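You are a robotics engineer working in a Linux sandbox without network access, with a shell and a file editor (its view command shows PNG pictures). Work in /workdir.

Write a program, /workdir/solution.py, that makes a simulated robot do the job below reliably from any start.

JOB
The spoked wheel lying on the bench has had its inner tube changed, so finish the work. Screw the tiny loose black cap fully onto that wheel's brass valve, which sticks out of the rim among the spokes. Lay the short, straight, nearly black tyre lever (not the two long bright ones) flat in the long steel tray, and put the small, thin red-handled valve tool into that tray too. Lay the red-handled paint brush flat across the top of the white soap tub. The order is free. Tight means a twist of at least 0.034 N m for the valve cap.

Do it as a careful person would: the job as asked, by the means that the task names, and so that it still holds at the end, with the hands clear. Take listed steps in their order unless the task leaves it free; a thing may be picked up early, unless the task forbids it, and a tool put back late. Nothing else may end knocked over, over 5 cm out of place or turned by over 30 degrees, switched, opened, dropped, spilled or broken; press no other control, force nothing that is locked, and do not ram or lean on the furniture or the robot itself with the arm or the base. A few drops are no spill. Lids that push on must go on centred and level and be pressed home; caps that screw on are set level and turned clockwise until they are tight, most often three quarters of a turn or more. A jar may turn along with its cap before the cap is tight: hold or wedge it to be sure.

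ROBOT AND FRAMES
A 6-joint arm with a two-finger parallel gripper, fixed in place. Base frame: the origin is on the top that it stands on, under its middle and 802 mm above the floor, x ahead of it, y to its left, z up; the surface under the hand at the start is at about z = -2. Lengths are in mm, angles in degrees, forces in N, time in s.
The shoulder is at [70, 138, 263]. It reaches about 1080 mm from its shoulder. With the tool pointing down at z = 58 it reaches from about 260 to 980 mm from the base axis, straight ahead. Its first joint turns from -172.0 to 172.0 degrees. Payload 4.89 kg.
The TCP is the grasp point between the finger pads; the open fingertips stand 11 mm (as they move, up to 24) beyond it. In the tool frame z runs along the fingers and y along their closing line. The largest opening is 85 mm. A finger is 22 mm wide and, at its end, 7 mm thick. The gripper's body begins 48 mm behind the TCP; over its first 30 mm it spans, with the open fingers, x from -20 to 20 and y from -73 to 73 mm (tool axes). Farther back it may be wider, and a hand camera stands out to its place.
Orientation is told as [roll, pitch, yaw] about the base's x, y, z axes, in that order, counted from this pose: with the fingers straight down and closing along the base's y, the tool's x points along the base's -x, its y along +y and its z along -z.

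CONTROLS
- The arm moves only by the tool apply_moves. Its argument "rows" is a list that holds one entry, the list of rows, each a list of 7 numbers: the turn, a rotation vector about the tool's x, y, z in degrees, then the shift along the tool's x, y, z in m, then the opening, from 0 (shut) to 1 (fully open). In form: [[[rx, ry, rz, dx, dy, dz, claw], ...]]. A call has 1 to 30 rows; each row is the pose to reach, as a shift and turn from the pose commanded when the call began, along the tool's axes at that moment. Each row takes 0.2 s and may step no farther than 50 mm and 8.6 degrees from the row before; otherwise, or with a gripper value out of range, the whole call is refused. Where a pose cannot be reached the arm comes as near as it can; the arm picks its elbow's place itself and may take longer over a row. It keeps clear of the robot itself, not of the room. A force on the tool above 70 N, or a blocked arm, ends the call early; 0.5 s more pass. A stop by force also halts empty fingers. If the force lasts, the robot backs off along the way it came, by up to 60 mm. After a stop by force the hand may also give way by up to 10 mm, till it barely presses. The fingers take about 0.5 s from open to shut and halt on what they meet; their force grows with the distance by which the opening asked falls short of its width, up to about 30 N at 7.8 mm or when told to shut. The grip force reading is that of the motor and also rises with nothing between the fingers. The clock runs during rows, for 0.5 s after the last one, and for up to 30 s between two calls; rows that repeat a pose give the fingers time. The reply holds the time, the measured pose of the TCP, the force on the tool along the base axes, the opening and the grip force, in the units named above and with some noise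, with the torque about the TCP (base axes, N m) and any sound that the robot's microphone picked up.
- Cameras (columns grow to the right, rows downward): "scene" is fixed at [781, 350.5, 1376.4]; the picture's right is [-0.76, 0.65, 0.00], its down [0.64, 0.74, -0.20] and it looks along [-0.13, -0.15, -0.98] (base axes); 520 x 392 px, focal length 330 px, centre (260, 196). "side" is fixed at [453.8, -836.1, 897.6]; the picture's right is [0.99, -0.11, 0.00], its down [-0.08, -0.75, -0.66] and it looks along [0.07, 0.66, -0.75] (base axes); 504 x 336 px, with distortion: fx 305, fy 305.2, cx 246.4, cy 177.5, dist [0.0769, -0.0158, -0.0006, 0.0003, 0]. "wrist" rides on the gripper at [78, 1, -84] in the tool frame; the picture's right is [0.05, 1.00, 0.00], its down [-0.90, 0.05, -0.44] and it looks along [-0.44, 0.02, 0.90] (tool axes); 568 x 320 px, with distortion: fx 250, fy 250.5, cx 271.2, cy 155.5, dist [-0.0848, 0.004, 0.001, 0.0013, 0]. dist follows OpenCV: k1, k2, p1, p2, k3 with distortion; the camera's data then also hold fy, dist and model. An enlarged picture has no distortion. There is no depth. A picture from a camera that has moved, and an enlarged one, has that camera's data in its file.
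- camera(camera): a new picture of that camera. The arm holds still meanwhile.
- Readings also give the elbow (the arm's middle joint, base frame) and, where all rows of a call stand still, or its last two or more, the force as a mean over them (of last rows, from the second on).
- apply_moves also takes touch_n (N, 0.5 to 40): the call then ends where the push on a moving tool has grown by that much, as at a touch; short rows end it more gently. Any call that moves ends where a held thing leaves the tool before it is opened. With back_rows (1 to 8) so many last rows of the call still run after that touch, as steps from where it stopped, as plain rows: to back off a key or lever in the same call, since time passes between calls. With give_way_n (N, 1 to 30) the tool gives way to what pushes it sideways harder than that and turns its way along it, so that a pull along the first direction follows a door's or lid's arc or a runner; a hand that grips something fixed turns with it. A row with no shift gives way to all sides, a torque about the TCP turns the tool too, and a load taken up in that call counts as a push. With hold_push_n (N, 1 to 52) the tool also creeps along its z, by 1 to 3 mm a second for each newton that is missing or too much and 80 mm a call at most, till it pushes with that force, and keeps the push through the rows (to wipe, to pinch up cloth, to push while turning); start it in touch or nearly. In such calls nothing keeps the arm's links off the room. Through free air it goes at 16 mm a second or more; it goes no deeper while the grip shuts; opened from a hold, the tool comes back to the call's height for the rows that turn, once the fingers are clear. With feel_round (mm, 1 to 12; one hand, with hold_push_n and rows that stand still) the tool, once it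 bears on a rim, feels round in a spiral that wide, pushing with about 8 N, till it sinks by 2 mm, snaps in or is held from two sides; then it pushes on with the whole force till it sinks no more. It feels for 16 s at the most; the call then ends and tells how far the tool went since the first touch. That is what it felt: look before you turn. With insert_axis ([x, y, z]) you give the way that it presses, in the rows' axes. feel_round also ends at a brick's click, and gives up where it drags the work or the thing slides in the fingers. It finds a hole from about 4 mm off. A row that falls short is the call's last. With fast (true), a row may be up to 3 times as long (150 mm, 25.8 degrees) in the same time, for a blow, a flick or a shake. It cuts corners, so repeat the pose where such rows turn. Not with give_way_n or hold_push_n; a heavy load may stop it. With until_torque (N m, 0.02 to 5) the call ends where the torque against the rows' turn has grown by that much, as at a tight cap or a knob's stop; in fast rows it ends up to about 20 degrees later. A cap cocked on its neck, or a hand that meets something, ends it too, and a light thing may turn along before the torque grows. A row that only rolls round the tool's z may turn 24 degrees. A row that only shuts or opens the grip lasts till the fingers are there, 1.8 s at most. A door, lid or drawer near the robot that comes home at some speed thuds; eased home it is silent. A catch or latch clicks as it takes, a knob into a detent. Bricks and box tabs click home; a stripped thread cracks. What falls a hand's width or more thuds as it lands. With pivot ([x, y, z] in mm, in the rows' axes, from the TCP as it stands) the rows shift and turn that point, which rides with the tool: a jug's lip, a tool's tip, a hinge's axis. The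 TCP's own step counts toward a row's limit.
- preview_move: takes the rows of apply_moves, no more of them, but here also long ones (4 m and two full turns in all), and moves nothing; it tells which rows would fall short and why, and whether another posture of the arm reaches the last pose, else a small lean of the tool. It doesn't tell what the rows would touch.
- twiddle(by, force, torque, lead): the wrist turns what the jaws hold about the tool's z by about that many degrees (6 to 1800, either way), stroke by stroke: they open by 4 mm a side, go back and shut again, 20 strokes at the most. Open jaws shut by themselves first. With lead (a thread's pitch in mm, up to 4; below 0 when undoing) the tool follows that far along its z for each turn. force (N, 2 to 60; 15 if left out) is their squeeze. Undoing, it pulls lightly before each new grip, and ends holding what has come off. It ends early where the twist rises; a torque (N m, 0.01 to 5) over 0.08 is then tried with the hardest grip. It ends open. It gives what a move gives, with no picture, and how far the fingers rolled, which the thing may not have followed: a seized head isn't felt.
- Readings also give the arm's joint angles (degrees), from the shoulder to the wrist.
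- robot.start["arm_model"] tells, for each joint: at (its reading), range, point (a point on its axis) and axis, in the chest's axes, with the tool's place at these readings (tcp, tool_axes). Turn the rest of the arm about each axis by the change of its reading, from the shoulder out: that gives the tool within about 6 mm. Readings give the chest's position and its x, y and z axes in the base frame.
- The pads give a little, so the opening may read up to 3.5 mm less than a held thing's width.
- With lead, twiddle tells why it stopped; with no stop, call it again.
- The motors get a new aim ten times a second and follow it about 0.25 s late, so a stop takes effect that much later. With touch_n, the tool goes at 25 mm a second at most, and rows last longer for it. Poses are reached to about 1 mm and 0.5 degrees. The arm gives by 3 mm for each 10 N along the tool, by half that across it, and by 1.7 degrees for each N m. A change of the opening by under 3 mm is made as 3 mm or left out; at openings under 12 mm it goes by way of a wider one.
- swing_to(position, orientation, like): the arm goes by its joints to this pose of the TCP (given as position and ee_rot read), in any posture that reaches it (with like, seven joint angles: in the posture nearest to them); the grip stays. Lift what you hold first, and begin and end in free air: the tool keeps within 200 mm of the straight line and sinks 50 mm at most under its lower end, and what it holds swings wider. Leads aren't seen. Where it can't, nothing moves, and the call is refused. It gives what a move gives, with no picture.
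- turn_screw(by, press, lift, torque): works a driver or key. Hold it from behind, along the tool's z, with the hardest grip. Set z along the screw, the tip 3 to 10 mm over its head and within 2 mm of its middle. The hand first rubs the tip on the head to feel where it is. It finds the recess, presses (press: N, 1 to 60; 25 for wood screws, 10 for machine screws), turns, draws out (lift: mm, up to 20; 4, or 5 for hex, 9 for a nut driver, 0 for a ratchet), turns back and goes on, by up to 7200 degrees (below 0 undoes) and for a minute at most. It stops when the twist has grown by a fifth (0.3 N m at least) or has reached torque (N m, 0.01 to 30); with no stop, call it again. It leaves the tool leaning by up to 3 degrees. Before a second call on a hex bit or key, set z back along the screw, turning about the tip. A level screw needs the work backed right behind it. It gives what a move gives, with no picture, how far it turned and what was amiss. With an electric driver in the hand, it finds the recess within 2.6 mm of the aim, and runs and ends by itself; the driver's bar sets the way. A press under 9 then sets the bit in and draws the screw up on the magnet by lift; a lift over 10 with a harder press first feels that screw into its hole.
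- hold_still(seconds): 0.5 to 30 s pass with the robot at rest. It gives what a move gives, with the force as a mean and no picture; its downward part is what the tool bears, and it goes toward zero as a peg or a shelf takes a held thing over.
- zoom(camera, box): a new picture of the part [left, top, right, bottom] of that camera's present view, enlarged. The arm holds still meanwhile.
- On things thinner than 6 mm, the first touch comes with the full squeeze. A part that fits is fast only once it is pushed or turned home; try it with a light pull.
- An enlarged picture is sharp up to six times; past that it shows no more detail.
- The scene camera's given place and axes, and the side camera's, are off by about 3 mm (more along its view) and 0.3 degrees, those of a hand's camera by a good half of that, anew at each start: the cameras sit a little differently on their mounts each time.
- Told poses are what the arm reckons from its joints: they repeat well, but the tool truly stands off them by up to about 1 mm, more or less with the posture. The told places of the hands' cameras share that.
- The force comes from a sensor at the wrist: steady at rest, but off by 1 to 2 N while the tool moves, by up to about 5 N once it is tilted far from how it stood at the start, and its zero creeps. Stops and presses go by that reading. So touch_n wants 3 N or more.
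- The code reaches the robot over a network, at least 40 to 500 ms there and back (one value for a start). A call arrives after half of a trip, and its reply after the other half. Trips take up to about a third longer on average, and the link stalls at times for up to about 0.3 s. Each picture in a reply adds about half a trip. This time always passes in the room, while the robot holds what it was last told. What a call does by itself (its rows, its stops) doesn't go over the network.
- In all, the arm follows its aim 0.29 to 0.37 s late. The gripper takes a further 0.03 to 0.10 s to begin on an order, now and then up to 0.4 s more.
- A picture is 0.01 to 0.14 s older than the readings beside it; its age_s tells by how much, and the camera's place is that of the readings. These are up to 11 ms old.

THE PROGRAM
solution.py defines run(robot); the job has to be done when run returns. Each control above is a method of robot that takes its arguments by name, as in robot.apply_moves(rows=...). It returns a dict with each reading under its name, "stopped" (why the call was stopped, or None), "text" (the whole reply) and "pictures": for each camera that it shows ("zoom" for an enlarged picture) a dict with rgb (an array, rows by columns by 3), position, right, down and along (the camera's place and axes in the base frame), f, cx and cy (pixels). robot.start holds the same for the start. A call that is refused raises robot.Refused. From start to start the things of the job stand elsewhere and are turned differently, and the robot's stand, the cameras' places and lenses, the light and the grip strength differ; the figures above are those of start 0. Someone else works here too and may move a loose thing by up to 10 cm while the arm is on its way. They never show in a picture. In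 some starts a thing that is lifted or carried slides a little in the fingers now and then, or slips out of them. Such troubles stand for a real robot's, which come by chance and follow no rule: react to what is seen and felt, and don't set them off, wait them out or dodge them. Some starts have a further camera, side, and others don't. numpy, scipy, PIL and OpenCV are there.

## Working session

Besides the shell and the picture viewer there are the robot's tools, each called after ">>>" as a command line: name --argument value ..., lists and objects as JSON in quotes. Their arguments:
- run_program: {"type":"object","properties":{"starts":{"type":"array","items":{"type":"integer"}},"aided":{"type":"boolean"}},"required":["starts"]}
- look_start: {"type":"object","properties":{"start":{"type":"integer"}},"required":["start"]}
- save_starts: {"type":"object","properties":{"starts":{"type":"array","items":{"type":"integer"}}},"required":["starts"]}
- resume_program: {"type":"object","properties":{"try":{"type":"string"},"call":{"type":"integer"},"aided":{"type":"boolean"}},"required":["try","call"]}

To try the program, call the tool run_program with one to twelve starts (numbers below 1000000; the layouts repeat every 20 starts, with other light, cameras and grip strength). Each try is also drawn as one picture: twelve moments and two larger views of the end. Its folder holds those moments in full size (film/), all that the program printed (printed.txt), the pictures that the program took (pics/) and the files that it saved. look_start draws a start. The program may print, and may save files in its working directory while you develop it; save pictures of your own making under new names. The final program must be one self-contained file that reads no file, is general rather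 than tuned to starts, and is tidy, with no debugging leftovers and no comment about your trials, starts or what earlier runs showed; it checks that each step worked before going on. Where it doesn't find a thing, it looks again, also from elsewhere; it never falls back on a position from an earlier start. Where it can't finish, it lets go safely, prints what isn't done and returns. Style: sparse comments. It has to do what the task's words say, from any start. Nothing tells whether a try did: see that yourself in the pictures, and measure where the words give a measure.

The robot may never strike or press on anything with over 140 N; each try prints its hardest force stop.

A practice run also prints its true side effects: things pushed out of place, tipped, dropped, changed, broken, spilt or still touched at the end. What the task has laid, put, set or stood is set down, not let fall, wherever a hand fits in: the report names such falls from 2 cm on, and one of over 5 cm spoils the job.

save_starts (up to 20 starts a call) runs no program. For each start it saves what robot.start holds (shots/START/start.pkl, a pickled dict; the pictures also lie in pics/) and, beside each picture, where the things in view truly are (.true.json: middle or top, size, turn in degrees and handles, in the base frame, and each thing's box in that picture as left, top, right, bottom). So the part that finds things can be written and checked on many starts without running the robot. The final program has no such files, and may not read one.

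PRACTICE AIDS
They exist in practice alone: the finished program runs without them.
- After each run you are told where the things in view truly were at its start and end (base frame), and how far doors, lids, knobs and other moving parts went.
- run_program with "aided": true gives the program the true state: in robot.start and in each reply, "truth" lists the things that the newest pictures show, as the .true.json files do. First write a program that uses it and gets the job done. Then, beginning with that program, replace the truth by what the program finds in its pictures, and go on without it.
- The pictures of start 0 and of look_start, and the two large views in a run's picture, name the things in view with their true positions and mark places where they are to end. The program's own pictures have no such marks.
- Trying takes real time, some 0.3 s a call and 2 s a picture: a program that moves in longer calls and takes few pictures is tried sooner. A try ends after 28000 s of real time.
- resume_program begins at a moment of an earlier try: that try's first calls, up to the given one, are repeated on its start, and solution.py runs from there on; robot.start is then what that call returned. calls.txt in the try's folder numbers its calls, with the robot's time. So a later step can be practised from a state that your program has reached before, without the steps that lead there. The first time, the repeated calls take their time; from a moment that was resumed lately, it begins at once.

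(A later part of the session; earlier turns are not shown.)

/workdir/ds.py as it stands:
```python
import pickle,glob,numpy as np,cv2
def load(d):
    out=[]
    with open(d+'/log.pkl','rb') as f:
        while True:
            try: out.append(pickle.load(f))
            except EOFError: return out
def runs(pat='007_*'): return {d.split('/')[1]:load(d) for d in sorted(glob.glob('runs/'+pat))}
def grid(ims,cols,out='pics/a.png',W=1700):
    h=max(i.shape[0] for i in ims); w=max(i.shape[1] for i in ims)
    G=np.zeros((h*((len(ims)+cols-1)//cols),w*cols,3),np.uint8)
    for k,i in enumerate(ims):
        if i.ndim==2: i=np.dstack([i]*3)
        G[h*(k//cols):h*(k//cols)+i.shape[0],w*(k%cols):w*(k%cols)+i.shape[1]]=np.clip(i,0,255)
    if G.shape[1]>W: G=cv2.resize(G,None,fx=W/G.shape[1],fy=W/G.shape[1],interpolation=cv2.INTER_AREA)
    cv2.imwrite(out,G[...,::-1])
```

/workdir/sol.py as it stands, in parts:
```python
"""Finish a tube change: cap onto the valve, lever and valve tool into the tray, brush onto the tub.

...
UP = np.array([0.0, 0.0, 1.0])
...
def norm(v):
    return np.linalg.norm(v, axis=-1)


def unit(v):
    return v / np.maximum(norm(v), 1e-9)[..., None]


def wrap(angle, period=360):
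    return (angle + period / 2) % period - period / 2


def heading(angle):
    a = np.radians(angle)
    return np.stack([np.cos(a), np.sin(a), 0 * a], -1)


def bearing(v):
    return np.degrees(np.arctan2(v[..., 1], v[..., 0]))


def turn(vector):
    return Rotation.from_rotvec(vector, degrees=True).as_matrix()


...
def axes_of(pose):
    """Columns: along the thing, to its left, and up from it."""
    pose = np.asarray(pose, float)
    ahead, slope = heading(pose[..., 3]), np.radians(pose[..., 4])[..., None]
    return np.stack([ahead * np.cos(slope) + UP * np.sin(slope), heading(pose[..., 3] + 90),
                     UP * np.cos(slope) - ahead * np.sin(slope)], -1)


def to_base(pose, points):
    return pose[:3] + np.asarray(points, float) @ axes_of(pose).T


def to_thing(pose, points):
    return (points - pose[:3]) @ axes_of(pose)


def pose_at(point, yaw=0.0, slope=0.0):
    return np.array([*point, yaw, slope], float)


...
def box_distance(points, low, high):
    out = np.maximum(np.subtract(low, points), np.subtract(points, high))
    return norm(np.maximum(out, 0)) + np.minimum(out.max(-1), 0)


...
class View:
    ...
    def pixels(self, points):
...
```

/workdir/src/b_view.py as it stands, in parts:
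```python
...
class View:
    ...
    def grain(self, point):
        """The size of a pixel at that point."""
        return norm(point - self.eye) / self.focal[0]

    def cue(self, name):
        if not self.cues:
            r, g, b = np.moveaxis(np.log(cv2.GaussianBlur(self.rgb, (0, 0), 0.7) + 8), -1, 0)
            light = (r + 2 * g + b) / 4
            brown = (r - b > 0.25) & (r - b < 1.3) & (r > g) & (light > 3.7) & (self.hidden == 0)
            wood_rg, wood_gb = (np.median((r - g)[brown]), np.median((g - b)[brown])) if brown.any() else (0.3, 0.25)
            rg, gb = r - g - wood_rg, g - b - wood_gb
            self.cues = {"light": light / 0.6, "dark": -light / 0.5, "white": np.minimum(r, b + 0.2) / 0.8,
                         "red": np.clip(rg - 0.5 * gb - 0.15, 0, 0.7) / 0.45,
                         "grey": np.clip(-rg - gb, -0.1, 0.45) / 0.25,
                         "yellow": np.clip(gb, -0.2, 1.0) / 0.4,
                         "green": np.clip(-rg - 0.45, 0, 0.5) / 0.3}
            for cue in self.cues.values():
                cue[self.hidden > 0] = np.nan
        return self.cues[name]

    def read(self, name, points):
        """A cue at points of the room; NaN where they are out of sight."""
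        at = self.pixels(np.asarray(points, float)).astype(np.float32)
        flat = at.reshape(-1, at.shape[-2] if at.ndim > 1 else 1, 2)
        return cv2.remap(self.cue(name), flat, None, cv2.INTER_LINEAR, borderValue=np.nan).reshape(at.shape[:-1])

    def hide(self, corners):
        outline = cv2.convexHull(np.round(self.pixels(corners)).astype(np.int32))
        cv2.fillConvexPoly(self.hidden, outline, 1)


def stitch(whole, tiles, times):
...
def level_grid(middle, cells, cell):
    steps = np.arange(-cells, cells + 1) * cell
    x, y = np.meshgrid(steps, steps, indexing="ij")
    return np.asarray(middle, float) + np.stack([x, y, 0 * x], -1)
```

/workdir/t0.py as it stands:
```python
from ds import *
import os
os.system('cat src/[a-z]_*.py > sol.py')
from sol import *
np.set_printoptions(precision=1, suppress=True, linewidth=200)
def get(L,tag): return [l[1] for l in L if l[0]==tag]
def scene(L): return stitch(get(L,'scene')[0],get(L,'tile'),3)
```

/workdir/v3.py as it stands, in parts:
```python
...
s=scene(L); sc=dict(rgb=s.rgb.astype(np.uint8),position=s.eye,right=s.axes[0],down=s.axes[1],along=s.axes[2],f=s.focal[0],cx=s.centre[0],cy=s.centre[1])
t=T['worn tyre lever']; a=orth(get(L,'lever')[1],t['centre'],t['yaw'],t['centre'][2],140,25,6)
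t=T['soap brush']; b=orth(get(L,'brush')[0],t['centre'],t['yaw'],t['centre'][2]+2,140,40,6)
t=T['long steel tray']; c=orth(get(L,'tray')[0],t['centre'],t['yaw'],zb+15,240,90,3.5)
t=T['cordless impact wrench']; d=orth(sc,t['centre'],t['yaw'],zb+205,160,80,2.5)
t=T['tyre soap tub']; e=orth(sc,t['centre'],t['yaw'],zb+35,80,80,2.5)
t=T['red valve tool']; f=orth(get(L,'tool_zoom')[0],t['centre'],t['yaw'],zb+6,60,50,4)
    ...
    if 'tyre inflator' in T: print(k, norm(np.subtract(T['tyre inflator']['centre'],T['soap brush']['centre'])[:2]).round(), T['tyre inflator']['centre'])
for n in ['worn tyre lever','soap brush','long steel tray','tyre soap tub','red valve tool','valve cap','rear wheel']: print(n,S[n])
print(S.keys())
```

View /workdir/pics/a.png

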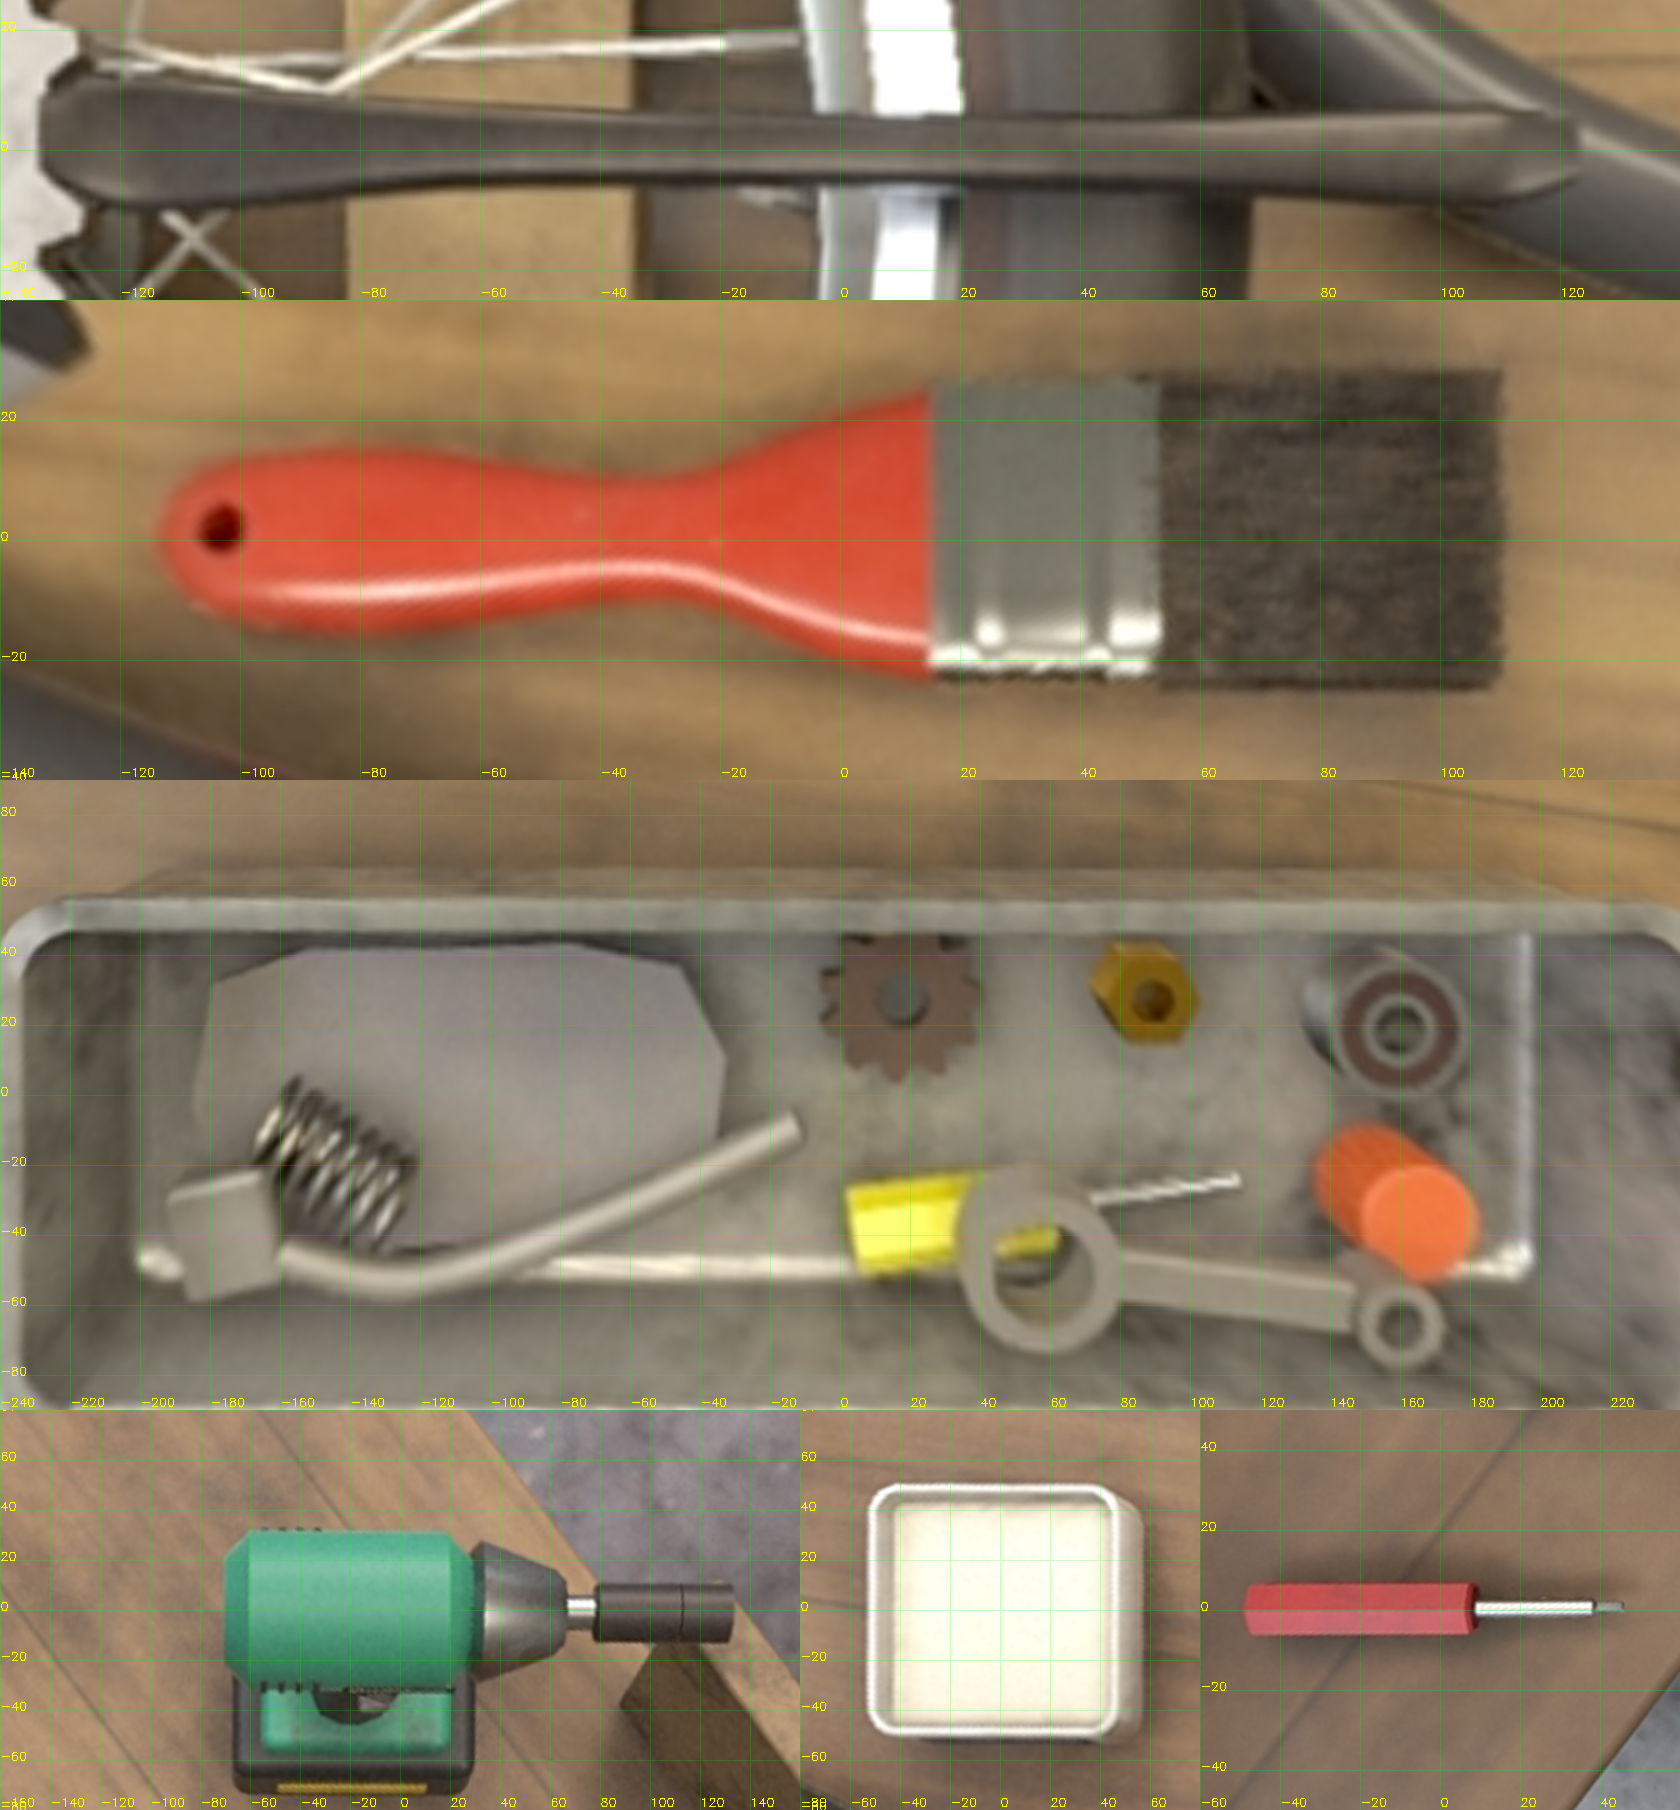

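```bash
cd /workdir && cat > src/c_shape.py <<'E'
# ---------------------------------------------------------------- shapes

class Outline:
    """The edge of an upright prism that shows a cue more strongly than what lies round it."""

    def __init__(self, cues, corners, low, high, count=32, taper=0.0):
        self.cues, self.low, self.high, self.taper = cues, low, high, taper
        corners = np.array(corners, float)
        sides = np.roll(corners, -1, 0) - corners
        run = np.r_[0, np.cumsum(norm(sides))]
        at = (np.arange(count) + 0.5) * run[-1] / count
        side = np.searchsorted(run, at) - 1
        way = np.pad(unit(sides)[side], ((0, 0), (0, 1)))
        self.points = np.pad(corners[side], ((0, 0), (0, 1))) + way * (at - run[side])[:, None]
        self.normals = np.cross(way, UP)

    def contrast(self, view, poses, gap):
        """How well the picture bears out this outline at each of the poses."""
        axes = axes_of(poses).transpose(0, 2, 1)
        eye = np.einsum("kij,kj->ki", axes, view.eye - poses[:, :3])
        top = self.points + UP * self.high
        foot = self.points + UP * self.low - self.normals * self.taper
        wall = self.normals * (self.high - self.low) - UP * self.taper
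        edge = np.where(((eye[:, None] - top) * wall).sum(-1, keepdims=True) > 0, foot, top)
        inner, outer = (poses[:, None, :3] + (edge + self.normals * d) @ axes for d in (-gap, gap))
        return sum(weight * np.nan_to_num(np.tanh(1.5 * (view.read(cue, inner) - view.read(cue, outer))),
                                          nan=0.15).mean(1) for cue, weight in self.cues.items())


@dataclass(eq=False)
class Shape:
    name: str
    size: tuple
    outlines: list
    least_score: float
    period: int = 360

    def score(self, views, poses, gap=0.0):
        poses = np.atleast_2d(poses)
        total = sum(o.contrast(view, poses, max(gap, 2 * view.grain(poses[0, :3])))
                    for view in views for o in self.outlines)
        return total / len(views) / sum(sum(o.cues.values()) for o in self.outlines)

    def fit(self, views, pose, spread):
        """The best pose near the given one, and its score. A spread of zero keeps that coordinate."""
        draw = np.random.default_rng(0)
        spread = np.array(spread, float) * [1, 1, 1, self.period > 0, 1]
        cloud = pose + draw.normal(size=(150, 5)) * spread
        for gap in spread[0] * 0.75 ** np.arange(6 + 2 * np.count_nonzero(spread)):
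            best = cloud[np.argsort(-self.score(views, cloud, min(gap, self.size[1] / 2)))[:20]]
            steps, pose = best - pose, best.mean(0)
            cloud = pose + draw.normal(size=(100, 20)) @ steps / np.sqrt(20)
        return self.score(views, pose)[0], pose

    def search(self, view, middle, radius, count=6):
        """Level poses at the middle's height that match the picture, with their scores, the best first."""
        cell = max(min(self.size[1] / 5, 6), view.grain(middle))
        extent = max(norm(o.points).max() for o in self.outlines)
        cells, pad = int(radius / cell), int(extent / cell) + 2
        grid, side = level_grid(middle, cells + pad, cell), 2 * cells + 1
        edges = [edge_maps(view, o, grid) for o in self.outlines]
        best, best_yaw = np.full((side, side), -np.inf, np.float32), np.zeros((side, side))
        for yaw in np.arange(0, max(self.period, 1), np.degrees(2.2 * cell / extent)):
            total, axes = np.zeros_like(best), turn(UP * yaw).T
            for o, maps in zip(self.outlines, edges):
                offsets = np.round(o.points @ axes / cell).astype(int) + pad
                for (i, j, _), k in zip(offsets, np.round((bearing(o.normals) + yaw) / 30).astype(int) % 12):
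                    total += maps[k][i:i + side, j:j + side]
            best_yaw[total > best] = yaw
            np.maximum(best, total, out=best)
        peaks = np.argwhere(best == ndimage.maximum_filter(best, max(7, pad)))
        peaks = sorted(map(tuple, peaks), key=lambda at: -best[at])[:count]
        spread = [cell, cell, 0, np.degrees(1.5 * cell / extent), 0]
        found = [self.fit([view], pose_at(grid[i + pad, j + pad], best_yaw[i, j]), spread) for i, j in peaks]
        return sorted(found, key=lambda match: -match[0])

    def corners(self, pose, margin=0.0):
        length, width, height = self.size
        return to_base(pose, list(itertools.product((-length / 2 - margin, length / 2 + margin),
                                                    (-width / 2 - margin, width / 2 + margin),
                                                    (-margin, height + margin))))

    def distance(self, pose, points):
        length, width, height = self.size
        return box_distance(to_thing(pose, points), (-length / 2, -width / 2, 0), (length / 2, width / 2, height))


def edge_maps(view, outline, grid):
    """For twelve directions, how strongly the outline's cues fall off that way at each cell."""
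    maps = np.zeros((12, *grid.shape[:2]), np.float32)
    for cue, weight in outline.cues.items():
        level = cv2.GaussianBlur(view.read(cue, grid + UP * (0.3 * outline.low + 0.7 * outline.high)), (5, 5), 0.8)
        slope_x, slope_y = np.nan_to_num(np.gradient(level))
        for k, (x, y, _) in enumerate(heading(np.arange(12) * 30.0).astype(np.float32)):
            maps[k] -= np.tanh(4 * (x * slope_x + y * slope_y)) * (weight / len(outline.points))
    return maps


def circle(radius, x=0.0, y=0.0):
    return heading(np.arange(0, 360, 7.5))[:, :2] * radius + (x, y)


def mirrored(*half_widths, y=0.0):
    return [(u, y - w) for u, w in half_widths] + [(u, y + w) for u, w in half_widths[::-1]]


WHEEL = Shape("wheel", (566, 566, 105), [
    Outline({"dark": 1, "grey": 0.5}, circle(283), 70, 70, 48),
    Outline({"light": 2}, circle(216), 102, 102, 48),
    Outline({"light": 1}, circle(78), 121, 121, 24)], 0.25, period=0)
VALVE = Shape("valve", (8, 8, 0), [
    Outline({"light": 1, "yellow": 0.5}, circle(4), 0, 0, 24),
    Outline({"dark": 1}, circle(2.2), 0, 0, 18)], 0.4, period=0)
CAP = Shape("valve cap", (12.5, 12.5, 15), [
    Outline({"dark": 1, "grey": 0.6}, circle(5.1), 0, 15, 24, taper=-1.1)], 0.25, period=0)
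LEVER = Shape("tyre lever", (250, 16, 9), [
    Outline({"dark": 1, "grey": 0.5}, mirrored((-125, 4), (-110, 9), (-60, 6), (60, 6), (110, 8), (125, 3)), 2, 7, 96)],
    0.2, period=180)
TOOL = Shape("valve tool", (92, 14, 12), [
    Outline({"red": 1}, mirrored((-46, 6.5), (10, 6.5)), 4, 8, 40),
    Outline({"light": 0.1, "grey": 0.15}, mirrored((10, 1.6), (46, 1.4)), 6, 6, 16)], 0.3)
BRUSH = Shape("brush", (220, 51, 17), [
    Outline({"red": 1}, mirrored((-110, 4), (-104, 11), (-92, 14.5), (-72, 15), (-32, 10), (-18, 12), (0, 20),
                                 (18, 24)), 5, 11, 56),
    Outline({"dark": 0.3}, mirrored((56, 25), (110, 25)), 3, 14, 24)], 0.4)
TUB = Shape("soap tub", (100, 100, 35), [
    Outline({"white": 1}, mirrored((-50, 41), (-46, 47), (-40, 50), (40, 50), (46, 47), (50, 41)), 0, 35, 56, 3)],
    0.5, period=90)
TRAY = Shape("tray", (420, 125, 50), [
    Outline({"grey": 1}, mirrored((-210, 48), (-205, 58), (-195, 62.5), (195, 62.5), (205, 58), (210, 48)),
            0, 50, 96, 5),
    Outline({"red": 0.25}, circle(16, 159, -29), 4, 24, 12),
    Outline({"yellow": 0.15}, circle(13, 90, 28), 4, 15, 10),
    Outline({"yellow": 0.1}, mirrored((8, 10), (45, 10), y=-35), 8, 22, 10)], 0.3)
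WRENCH = Shape("impact wrench", (136, 64, 233), [
    Outline({"green": 1}, mirrored((-69, 22), (-60, 31), (20, 31), (30, 24)), 195, 210, 32),
    Outline({"grey": 0.2, "dark": 0.2}, mirrored((34, 26), (66, 16)), 200, 204, 12),
    Outline({"dark": 0.4}, mirrored((78, 11), (133, 11)), 200, 204, 16)], 0.3)


E
python - <<'E'
import re
s=open('/workdir/src/b_view.py').read()
s=s.replace("        cv2.fillConvexPoly(self.hidden, outline, 1)\n","        cv2.fillConvexPoly(self.hidden, outline, 1)\n        self.cues = {}\n")
open('/workdir/src/b_view.py','w').write(s)
E
cat >> t0.py <<'E'
NAMES={'wheel':'rear wheel','valve cap':'valve cap','tyre lever':'worn tyre lever','valve tool':'red valve tool','brush':'soap brush','soap tub':'tyre soap tub','tray':'long steel tray','impact wrench':'cordless impact wrench','valve':'valve pin'}
E
cat > v4.py <<'E'
from t0 import *
import time,sys
R=runs()
for k,L in list(R.items())[int(sys.argv[1])::2]:
    T=L[-1][2]; s=scene(L); print(k)
    for sh in (WHEEL,CAP,LEVER,TOOL,BRUSH,TUB,TRAY,WRENCH):
        t0=time.time()
        if sh is LEVER: f=sh.search(s,w[:3]+UP*108,330)
        elif sh in (CAP,TOOL): f=sh.search(s,w[:3],600)
        else: f=sh.search(s,np.array([550,100,-5.]),750)
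        if sh is WHEEL: w=f[0][1]
        t=T.get(NAMES[sh.name])
        print('  ',sh.name.ljust(14),'%.1fs'%(time.time()-t0),' '.join('%.2f%s'%(a,'*' if t and norm(p[:2]-t['centre'][:2])<25 else '') for a,p in f[:4]), *( (f[0][1][:2]-t['centre'][:2], round(wrap(f[0][1][3]-t['yaw'],sh.period or 1e-3),1)) if t else ()))
E
python v4.py 0 > o0.txt & python v4.py 1 > o1.txt; wait; cat o0.txt o1.txt | sort -s -k1,2 | grep -v ^007
```

```text
   brush          0.2s 0.92* 0.33 0.21 0.21 [ 6.9 -5.7] 0.6
   brush          0.2s 0.83* 0.36 0.21 0.19 [-3.1 -4.8] 0.6
   brush          0.2s 0.81* 0.35 0.22 0.20 [-0.7  0.9] 0.6
   brush          0.2s 0.90* 0.46 0.29 0.22 [3.8 5.1] 0.0
   brush          0.2s 0.88* 0.33 0.17 0.15 [1.9 2. ] 0.1
   brush          0.2s 0.96* 0.32 0.29 0.23 [-4.5 -4.9] 0.1
   brush          0.2s 0.95* 0.39 0.19 0.18 [ 2.5 -1.1] 0.3
   brush          0.2s 0.94* 0.25 0.19 0.18 [-12.  -9.] 0.1
   brush          0.2s 0.91* 0.34 0.18 0.13 [ 7.3 -5.8] -0.2
   brush          0.2s 0.93* 0.43 0.25 0.18 [-1.4 -5.2] 0.3
   brush          0.2s 0.92* 0.31 0.22 0.15 [-3.  -2.9] 0.1
   brush          0.2s 0.88* 0.41 0.28 0.21 [ 1.1 -2.7] 0.4
   impact wrench  0.2s 0.57* 0.26 0.18 0.16 [16.7  1.4] -1.0
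   impact wrench  0.2s 0.54* 0.23 0.19 0.18 [-4.7 -1.9] 0.6
   impact wrench  0.2s 0.45* 0.21 0.19 0.18 [ 0.6 -4.5] -5.9
   impact wrench  0.2s 0.46* 0.24 0.20 0.18 [8.7 5. ] -5.5
   impact wrench  0.2s 0.57* 0.20 0.18 0.18 [0.6 1.8] -0.2
   impact wrench  0.2s 0.46* 0.23 0.22 0.19 [ 2.2 -3.4] -5.1
   impact wrench  0.2s 0.60* 0.26 0.23 0.18 [-1.  -0.5] 0.1
   impact wrench  0.2s 0.55* 0.22 0.19 0.18 [-8.3 -4. ] 0.6
   impact wrench  0.2s 0.54* 0.16 0.14 0.13 [ 8.3 -0.8] 1.3
   impact wrench  0.2s 0.46* 0.25 0.21 0.21 [-2.9 -6.8] -0.3
   impact wrench  0.2s 0.53* 0.22 0.21 0.19 [-1.5  0.3] -0.0
   impact wrench  0.2s 0.59* 0.22 0.21 0.20 [2.7 3.1] -0.0
   soap tub       0.1s 0.89* 0.42 0.40 0.40 [  8. -13.] 0.7
   soap tub       0.1s 0.78* 0.55 0.49 0.46 [-8.8 -1.5] -0.1
   soap tub       0.1s 0.86* 0.50 0.49 0.47 [-1.6 -3. ] 0.2
   soap tub       0.1s 0.92* 0.52 0.52 0.45 [6.5 0.9] -0.4
   soap tub       0.1s 0.83* 0.46 0.43 0.42 [-1.5 -2. ] -0.6
   soap tub       0.1s 0.85* 0.40 0.39 0.36 [-0.9 -3.7] 0.3
   soap tub       0.1s 0.86* 0.45 0.42 0.39 [-3.  -2.1] 0.0
   soap tub       0.1s 0.83* 0.48 0.46 0.40 [-11.2  -5.2] -0.5
   soap tub       0.1s 0.92* 0.35 0.35 0.34 [ 7.  -3.5] 0.1
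   soap tub       0.1s 0.79* 0.50 0.48 0.41 [-6.  -7.7] -0.8
   soap tub       0.1s 0.86* 0.46 0.42 0.40 [-0.7  2.3] 0.4
   soap tub       0.1s 0.82* 0.57 0.49 0.37 [ 2.5 -0.9] 0.4
   tray           0.4s 0.46* 0.27 0.25 0.17 [ 7.8 -0.5] 0.5
   tray           0.4s 0.46* 0.28 0.27 0.25 [ -6.5 -10.1] 0.5
   tray           0.4s 0.44* 0.27 0.18 0.16 [ 0.2 -6.8] 0.7
   tray           0.4s 0.58* 0.27 0.26 0.26 [ 7.8 -2.3] 0.1
   tray           0.4s 0.40* 0.26 0.26 0.26 [ 0.  -7.3] -1.7
   tray           0.4s 0.40* 0.18 0.17 0.17 [-5.3  0.6] 0.6
   tray           0.4s 0.59* 0.27 0.25 0.22 [ 5.4 -5.9] -0.1
   tray           0.4s 0.55* 0.23 0.16 0.15 [-10.7 -10.7] 0.7
   tray           0.4s 0.36* 0.35 0.26 0.21 [6.4 0.2] -1.0
   tray           0.4s 0.42* 0.27 0.20 0.19 [ -1.2 -11.4] 0.9
   tray           0.4s 0.44* 0.25 0.21 0.15 [-1.7 -7.2] -0.1
   tray           0.4s 0.47* 0.26 0.25 0.21 [10.5  0.7] 1.1
   tyre lever     0.2s 0.35 0.34 0.27 0.25 [ 13.7 -44.1] -1.1
   tyre lever     0.2s 0.39 0.35 0.35 0.35 [176.2 155.1] -13.6
   tyre lever     0.2s 0.36 0.33 0.32 0.30 [-427.2 -114.2] 38.2
   tyre lever     0.2s 0.50 0.41 0.40 0.37 [300.3 205.4] -0.9
   tyre lever     0.2s 0.38* 0.36 0.35 0.32 [-0.6 -3.5] -0.4
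   tyre lever     0.2s 0.36 0.35 0.35 0.30 [-411.8 -171.2] 41.2
   tyre lever     0.2s 0.46* 0.45 0.39 0.37 [ -4.  -11.1] -0.3
   tyre lever     0.2s 0.43 0.40* 0.34 0.30 [205.  208.5] -8.0
   tyre lever     0.2s 0.45* 0.33 0.29 0.25 [ 4.7 -4. ] 1.2
   tyre lever     0.2s 0.43 0.37 0.36 0.29 [193.3 165. ] -10.9
   tyre lever     0.2s 0.50* 0.39 0.39 0.30 [-6.8 -2.6] 1.8
   tyre lever     0.2s 0.45 0.36* 0.34 0.32 [197. 203.] -10.0
   valve cap      0.1s 0.53 0.48 0.44 0.39 [-340.8 -512.9] 0.0
   valve cap      0.1s 0.65 0.58 0.57 0.56 [-395.6  426. ] 0.0
   valve cap      0.1s 0.60* 0.55 0.48 0.38 [-2.5 -1.1] 0.0
   valve cap      0.1s 0.64 0.64 0.60 0.60 [-408.7 -327.3] 0.0
   valve cap      0.1s 0.62 0.58 0.57 0.56 [220.4 247.9] 0.0
   valve cap      0.1s 0.73 0.69 0.59 0.56 [173.2  11.4] 0.0
   valve cap      0.1s 0.61 0.60 0.58* 0.56 [-200. -112.] 0.0
   valve cap      0.1s 0.64* 0.58 0.58 0.56 [-9.6 -8.3] 0.0
   valve cap      0.1s 0.71* 0.62 0.56 0.46 [ 8.6 -1.9] 0.0
   valve cap      0.1s 0.57 0.57 0.57 0.56 [295.  150.7] 0.0
   valve cap      0.1s 0.63* 0.48 0.46 0.42 [-4.4  2.4] 0.0
   valve cap      0.1s 0.60 0.59 0.56* 0.49 [163.6 254.6] 0.0
   valve tool     0.3s 0.91* 0.76 0.49 0.20 [ 9.1 -8.8] -0.0
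   valve tool     0.2s 0.94* 0.78 0.18 0.18 [-9.  -2.8] -0.1
   valve tool     0.3s 0.91* 0.74 0.55 0.51 [-1.4 -2.2] 0.2
   valve tool     0.2s 0.75* 0.62 0.60 0.59 [3.2 1.2] 1.8
   valve tool     0.2s 0.90* 0.73 0.46 0.46 [-0.9 -2.9] -0.1
   valve tool     0.2s 0.97* 0.78 0.59 0.42 [-1.4 -1.7] -0.1
   valve tool     0.3s 0.92* 0.78 0.47 0.17 [-1.4 -5.8] -0.1
   valve tool     0.2s 0.93* 0.76 0.65 0.59 [-9.7 -7.8] 1.0
   valve tool     0.3s 0.86* 0.68 0.43 0.18 [ 6.5 -3. ] 0.4
   valve tool     0.2s 0.89* 0.73 0.57 0.19 [-4.9 -7. ] -0.5
   valve tool     0.3s 0.63 0.52 0.26* 0.24 [ 23.9 207.3] -175.2
   valve tool     0.2s 0.86* 0.78 0.65 0.59 [ 5.7 -0.4] -1.5
   wheel          0.2s 0.52* 0.15 0.15 0.12 [-7.1 -4.5] 0.0
   wheel          0.2s 0.40* 0.13 0.11 0.11 [ 2.7 -0.6] 0.0
   wheel          0.2s 0.61* 0.14 0.14 0.13 [0.6 1.7] 0.0
   wheel          0.2s 0.46* 0.13 0.12 0.11 [-0.3 -3.9] 0.0
   wheel          0.2s 0.49* 0.15 0.10 0.10 [-1.4 -1.2] 0.0
   wheel          0.2s 0.44* 0.17 0.15 0.09 [-6.8 -5. ] 0.0
   wheel          0.2s 0.43* 0.15 0.12 0.08 [ 9.4 -3.6] 0.0
   wheel          0.2s 0.42* 0.14 0.12 0.11 [-4.9 -9.1] 0.0
   wheel          0.2s 0.41* 0.10 0.10 0.10 [-0.7  3.6] 0.0
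   wheel          0.2s 0.44* 0.14 0.11 0.10 [ 8.2 -0.7] 0.0
   wheel          0.3s 0.40* 0.14 0.13 0.10 [12.5 -8.2] 0.0
   wheel          0.3s 0.43* 0.12 0.12 0.11 [ 0.4 -3.4] 0.0
```

```bash
cd /workdir && cat > v5.py <<'E'
from t0 import *
R=runs(); ims=[]
for k,L in R.items():
    T=L[-1][2]; s=scene(L); t=T['worn tyre lever']; p=pose_at(t['centre'],t['yaw'])
    u,v=np.meshgrid(np.arange(-150,170,.75),np.arange(40,-130,-.75)); P=to_base(p,np.stack([u,v,0*u],-1))
    at=s.pixels(P).astype(np.float32); ims.append(cv2.remap(s.rgb,at,None,1))
    ims.append(np.nan_to_num(s.read('grey',P))*110+40)
grid(ims,4)
E
python v5.py
```

```text
(no output)
```

View /workdir/pics/a.png

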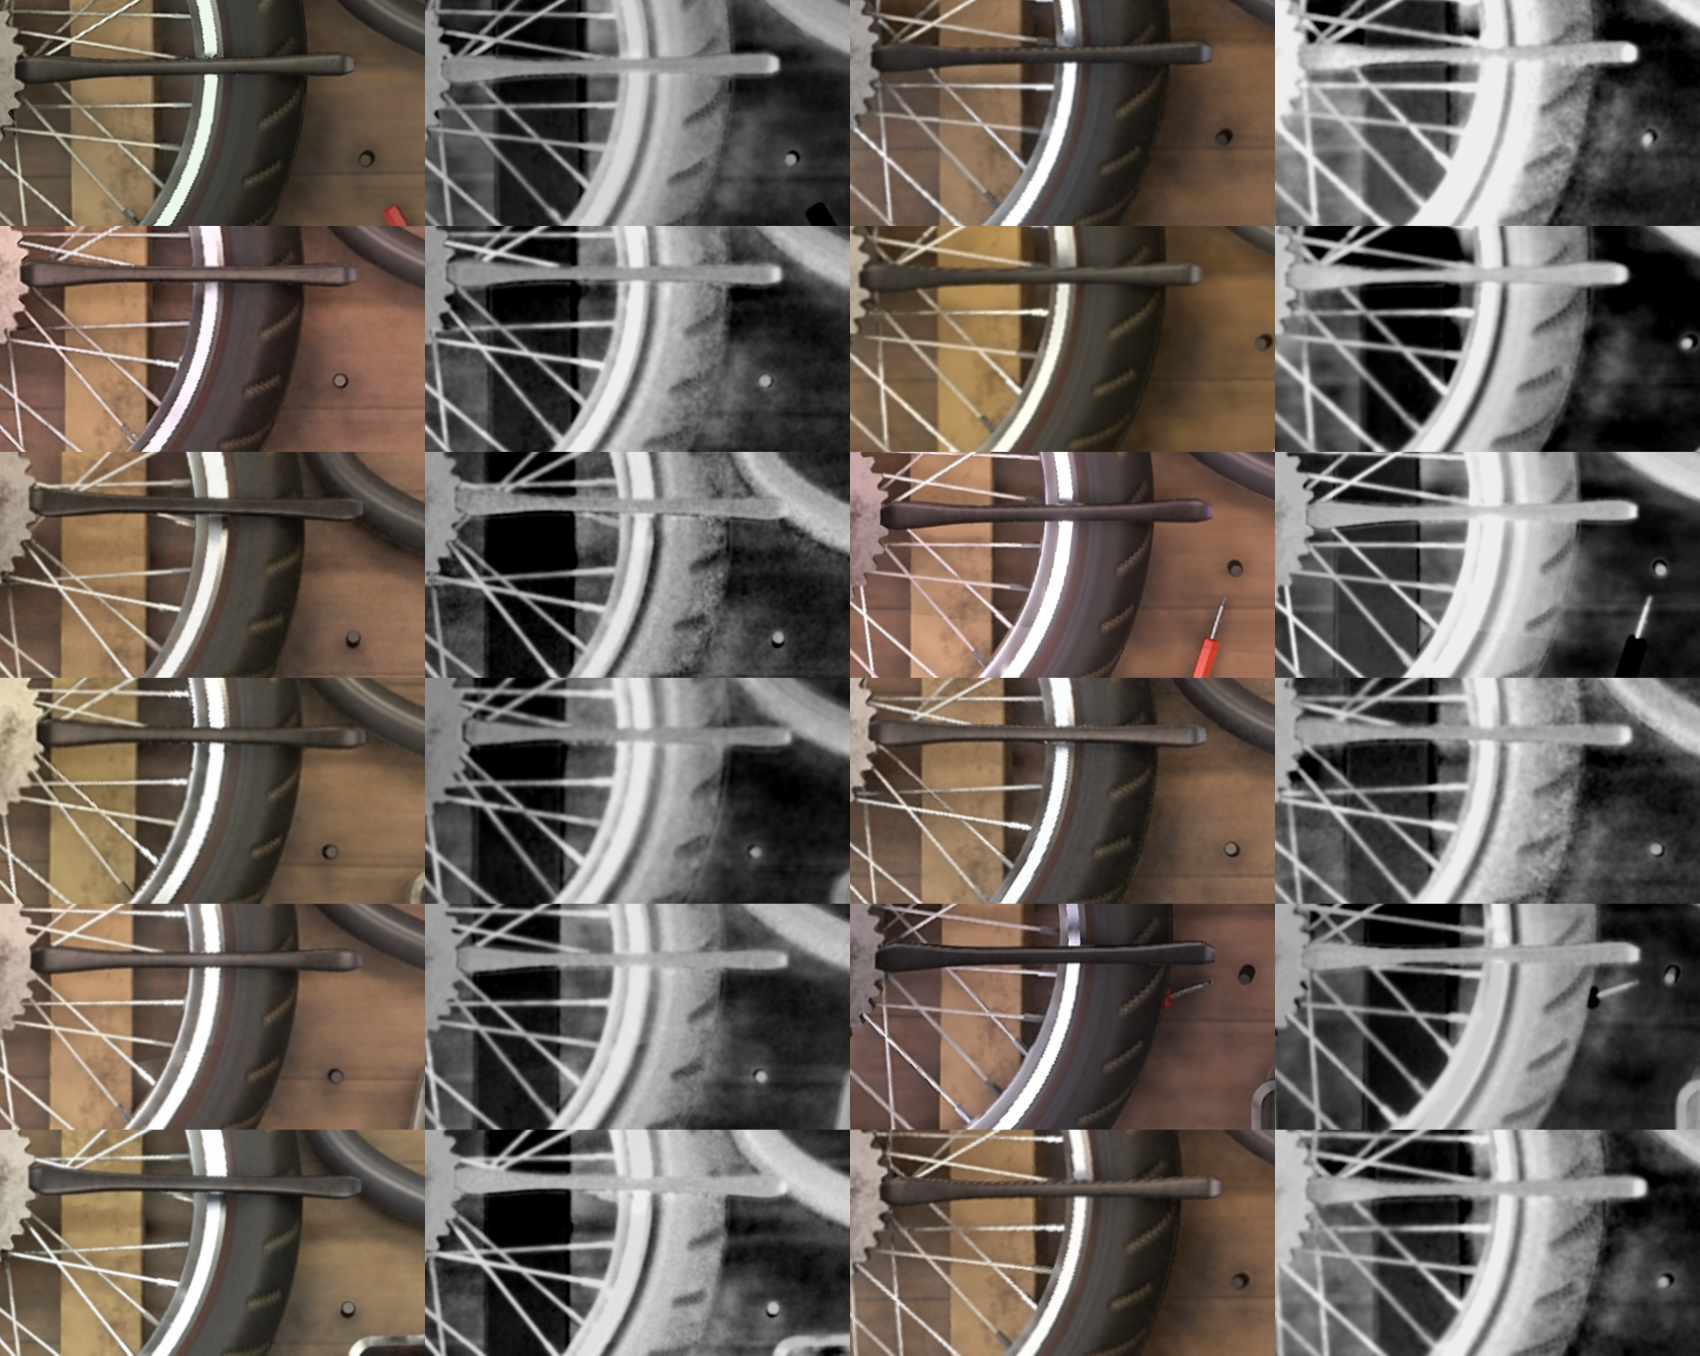

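```bash
cd /workdir && python - <<'E'
s=open('/workdir/src/b_view.py').read()
a=s.index("            wood_rg, wood_gb ="); b=s.index("            for cue in self.cues.values")
s=s[:a]+'''            wood = [np.median(c[brown]) for c in (r - g, g - b, light)] if brown.any() else (0.3, 0.25, 4.6)
            rg, gb, light = r - g - wood[0], g - b - wood[1], light - wood[2]
            grey = np.clip(-rg - gb, -0.1, 0.45) / 0.25
            self.cues = {"light": light / 0.6, "dark": -light / 0.5, "white": np.minimum(r, b + 0.2) / 0.8,
                         "red": np.clip(rg - 0.5 * gb - 0.15, 0, 0.7) / 0.45,
                         "yellow": np.clip(gb, -0.2, 1.0) / 0.4,
                         "green": np.clip(-rg - 0.45, 0, 0.5) / 0.3,
                         "grey": grey, "wood": 1 - np.abs(grey),
                         "black": np.clip(np.minimum(grey, 1 - light / 0.25), 0, 1.2)}
'''+s[b:]
open('/workdir/src/b_view.py','w').write(s)
s=open('/workdir/src/c_shape.py').read()
s=s.replace('''    def __init__(self, cues, corners, low, high, count=32, taper=0.0):
''','''    def __init__(self, cues, corners, low, high, count, taper=0.0, two_sided=False):
''')
s=s.replace('''        self.normals = np.cross(way, UP)
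''','''        self.normals = np.cross(way, UP)
        aside = np.abs(((self.points[None] - self.points[:, None]) * way[:, None]).sum(-1))
        self.opposite = (aside + 20 * self.normals @ self.normals.T).argmin(1) if two_sided else np.arange(count)
''')
a=s.index("        return sum(weight * np.nan_to_num"); b=s.index("@dataclass(eq=False)")
s=s[:a]+'''        step = sum(weight * np.nan_to_num(np.tanh(1.5 * (view.read(cue, inner) - view.read(cue, outer))), nan=0.15)
                   for cue, weight in self.cues.items())
        return np.minimum(step, step[:, self.opposite] + 0.15).mean(1)

    def maps(self, view, grid):
        """For twelve directions, how strongly the cues fall off that way at each cell."""
        maps = np.zeros((12, *grid.shape[:2]), np.float32)
        for cue, weight in self.cues.items():
            level = cv2.GaussianBlur(view.read(cue, grid + UP * (0.3 * self.low + 0.7 * self.high)), (5, 5), 0.8)
            slope_x, slope_y = np.nan_to_num(np.gradient(level))
            for k, (x, y, _) in enumerate(heading(np.arange(12) * 30.0).astype(np.float32)):
                maps[k] -= np.tanh(4 * (x * slope_x + y * slope_y)) * (weight / len(self.points))
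        return maps


class Patch(Outline):
    """Points that have to show a cue; where they don't, the match loses."""

    def lack(self, view, points):
        return sum(weight * np.nan_to_num(np.clip(2 * view.read(cue, points) - 1.2, -1, 0))
                   for cue, weight in self.cues.items())

    def contrast(self, view, poses, gap):
        points = poses[:, None, :3] + (self.points + UP * self.high) @ axes_of(poses).transpose(0, 2, 1)
        return self.lack(view, points).mean(1)

    def maps(self, view, grid):
        return [self.lack(view, grid + UP * self.high) / len(self.points)] * 12


'''+s[b:]
a=s.index("def edge_maps"); b=s.index("def circle")
s=s[:a]+s[b:]
s=s.replace("edge_maps(view, o, grid)","o.maps(view, grid)")
s=s.replace("sum(sum(o.cues.values()) for o in self.outlines)","sum(sum(o.cues.values()) for o in self.outlines if not isinstance(o, Patch))")
a=s.index("CAP = Shape"); b=s.index("TOOL = Shape")
s=s[:a]+'''CAP = Shape("valve cap", (12.5, 12.5, 15), [
    Outline({"dark": 1}, circle(5.1), 0, 15, 24, taper=-1.1, two_sided=True),
    Outline({"grey": 1}, circle(5), 15, 15, 16),
    Patch({"wood": 0.6}, circle(17), 0, 4, 20),
    Patch({"grey": 0.6}, circle(2), 0, 15, 6)], 0.25, period=0)
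LEVER = Shape("tyre lever", (250, 16, 9), [
    Outline({"dark": 1, "black": 1}, mirrored((-125, 4), (-110, 9), (-60, 6), (60, 6), (110, 8), (125, 3)), 2, 7, 96,
            two_sided=True),
    Patch({"black": 2}, mirrored((-120, 1), (120, 1)), 0, 7, 48)], 0.2, period=180)
'''+s[b:]
s=s.replace('''8, 22, 10)], 0.3)''','''8, 22, 10),
    Patch({"grey": 1}, mirrored((-203, 55), (203, 55)), 0, 48, 48)], 0.3)''').replace('{"red": 0.25}','{"red": 0.4}').replace('{"yellow": 0.15}','{"yellow": 0.25}').replace('{"yellow": 0.1}','{"yellow": 0.15}')
s=s.replace("count=6","count=8")
open('/workdir/src/c_shape.py','w').write(s)
E
sed -i 's/(WHEEL,CAP,LEVER,TOOL,BRUSH,TUB,TRAY,WRENCH)/(WHEEL,CAP,LEVER,TRAY)/' v4.py
python v4.py 0 > o0.txt & python v4.py 1 > o1.txt; wait; cat o0.txt o1.txt | sort -s -k1,2 | grep -v '^007\|wheel'
```

```text
   tray           0.5s 0.45* 0.22 0.21 0.21 [ 7.7 -3.2] 0.4
   tray           0.5s 0.48* 0.23 0.22 0.21 [-5.8 -8.7] 0.7
   tray           0.5s 0.44* 0.30 0.21 0.21 [ 0.2 -6.6] -1.6
   tray           0.5s 0.41* 0.25 0.22 0.21 [-5.2  0.6] 0.8
   tray           0.5s 0.60* 0.22 0.22 0.21 [ 4.8 -6.9] 0.1
   tray           0.5s 0.49* 0.22 0.21 0.21 [-10.3  -9.5] 0.4
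   tray           0.5s 0.40* 0.31 0.28 0.26 [ 6.1 -2.5] -0.4
   tray           0.5s 0.43* 0.23 0.22 0.19 [ -1.2 -10.9] 1.0
   tray           0.5s 0.35* 0.22 0.21 0.19 [-0.5 -3.1] -1.9
   tray           0.5s 0.52* 0.22 0.21 0.21 [ 9.7 -0.2] 1.2
   tray           0.6s 0.45* 0.29 0.24 0.23 [ 0.3 -6.5] 0.7
   tray           0.6s 0.57* 0.22 0.22 0.22 [ 8.1 -2.3] -0.0
   tyre lever     0.3s 0.27* 0.19 0.13 0.12 [  8.3 -14.4] 1.4
   tyre lever     0.3s 0.27 0.23 0.16 0.09 [-472.9   21.6] 31.4
   tyre lever     0.3s 0.25* 0.15 0.13 0.11 [-1.5 -7. ] -2.7
   tyre lever     0.3s 0.25* 0.15 0.14 0.14 [ 3.2 -2.2] -1.0
   tyre lever     0.3s 0.38* 0.18 0.17 0.12 [ 1.2 -1.1] 0.0
   tyre lever     0.3s 0.29 0.28* 0.15 0.11 [-411.5  -81.3] 41.5
   tyre lever     0.3s 0.32* 0.20 0.20 0.15 [-3.5 -9.7] -0.6
   tyre lever     0.3s 0.31* 0.21 0.14 0.14 [-13.3  -9.5] 1.3
   tyre lever     0.3s 0.38* 0.22 0.17 0.13 [ 4.7 -4.2] 1.0
   tyre lever     0.3s 0.31 0.25 0.17 0.09 [-459.6 -396.2] 87.1
   tyre lever     0.3s 0.44* 0.27 0.26 0.12 [-6.6 -2.6] 1.8
   tyre lever     0.3s 0.27* 0.24 0.23 0.18 [ 2.1 -4.7] 1.1
   valve cap      0.2s 0.55* 0.40 0.36 0.36 [ 10.3 -10.1] 0.0
   valve cap      0.1s 0.43 0.37 0.28 0.28 [-64.8  -0. ] 0.0
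   valve cap      0.2s 0.68* 0.46 0.41 0.41 [-1.8 -2.3] 0.0
   valve cap      0.2s 0.56* 0.45 0.39 0.37 [4.5 0.7] 0.0
   valve cap      0.2s 0.67* 0.39 0.34 0.32 [ 0.9 -3.4] 0.0
   valve cap      0.2s 0.63* 0.59 0.46 0.35 [-1.7 -0.6] 0.0
   valve cap      0.1s 0.80* 0.45 0.41 0.36 [-1.4 -4.3] 0.0
   valve cap      0.1s 0.72* 0.44 0.40 0.29 [-7.9 -6.1] 0.0
   valve cap      0.2s 0.83* 0.39 0.35 0.34 [ 7.3 -2.3] 0.0
   valve cap      0.1s 0.55 0.46 0.39 0.37 [-499.2 -163.4] 0.0
   valve cap      0.1s 0.88* 0.34 0.30 0.24 [-3.1  2. ] 0.0
   valve cap      0.2s 0.61* 0.49 0.37 0.35 [ 5.4 -1. ] 0.0
```

```bash
cd /workdir && cat >> t0.py <<'E'
def draw(view,sh,pose,W=340,H=260,txt='',zoom=None):
    c=view.pixels(sh.corners(pose,6)); lo,hi=c.min(0),c.max(0); m=(lo+hi)/2; k=zoom or min(W/(hi-lo)[0],H/(hi-lo)[1],12)*.8
    A=np.array([[k,0,W/2-k*m[0]],[0,k,H/2-k*m[1]]]); im=cv2.warpAffine((255*(view.rgb/255)**.8).astype(np.uint8),A,(W,H))
    for o in sh.outlines:
        if isinstance(o,Patch): continue
        for q in view.pixels(to_base(pose,o.points+UP*o.high)): cv2.circle(im,tuple(np.round(A@[*q,1]).astype(int).tolist()),1,(0,255,255),-1)
    cv2.putText(im,txt,(3,14),0,.5,(0,255,0),1); return im
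def tpose(T,sh):
    t=T[NAMES[sh.name]]; return pose_at(np.array(t['centre'])-UP*sh.size[2]/2,t.get('yaw',0))
E
cat > v6.py <<'E'
from t0 import *
R=runs(); ims=[]
for k,L in R.items():
    T=L[-1][2]; s=scene(L); w=np.array([*T['rear wheel']['centre'][:2],-5])
    for sh in (CAP,LEVER):
        f=sh.search(s,w+UP*108,330) if sh is LEVER else sh.search(s,w,600)
        t=tpose(T,sh)
        if norm(f[0][1][:2]-t[:2])>25 or f[0][0]-f[1][0]<.05:
            a,p=sh.fit([s],t,[6,6,0,1,0]); ims.append(draw(s,sh,p,txt=k+' true %.2f'%a))
            a,p=[x for x in f if norm(x[1][:2]-t[:2])>25][0]; ims.append(draw(s,sh,p,txt='%.2f'%a))
grid(ims,4)
E
python v6.py
```

```text
(no output)
```

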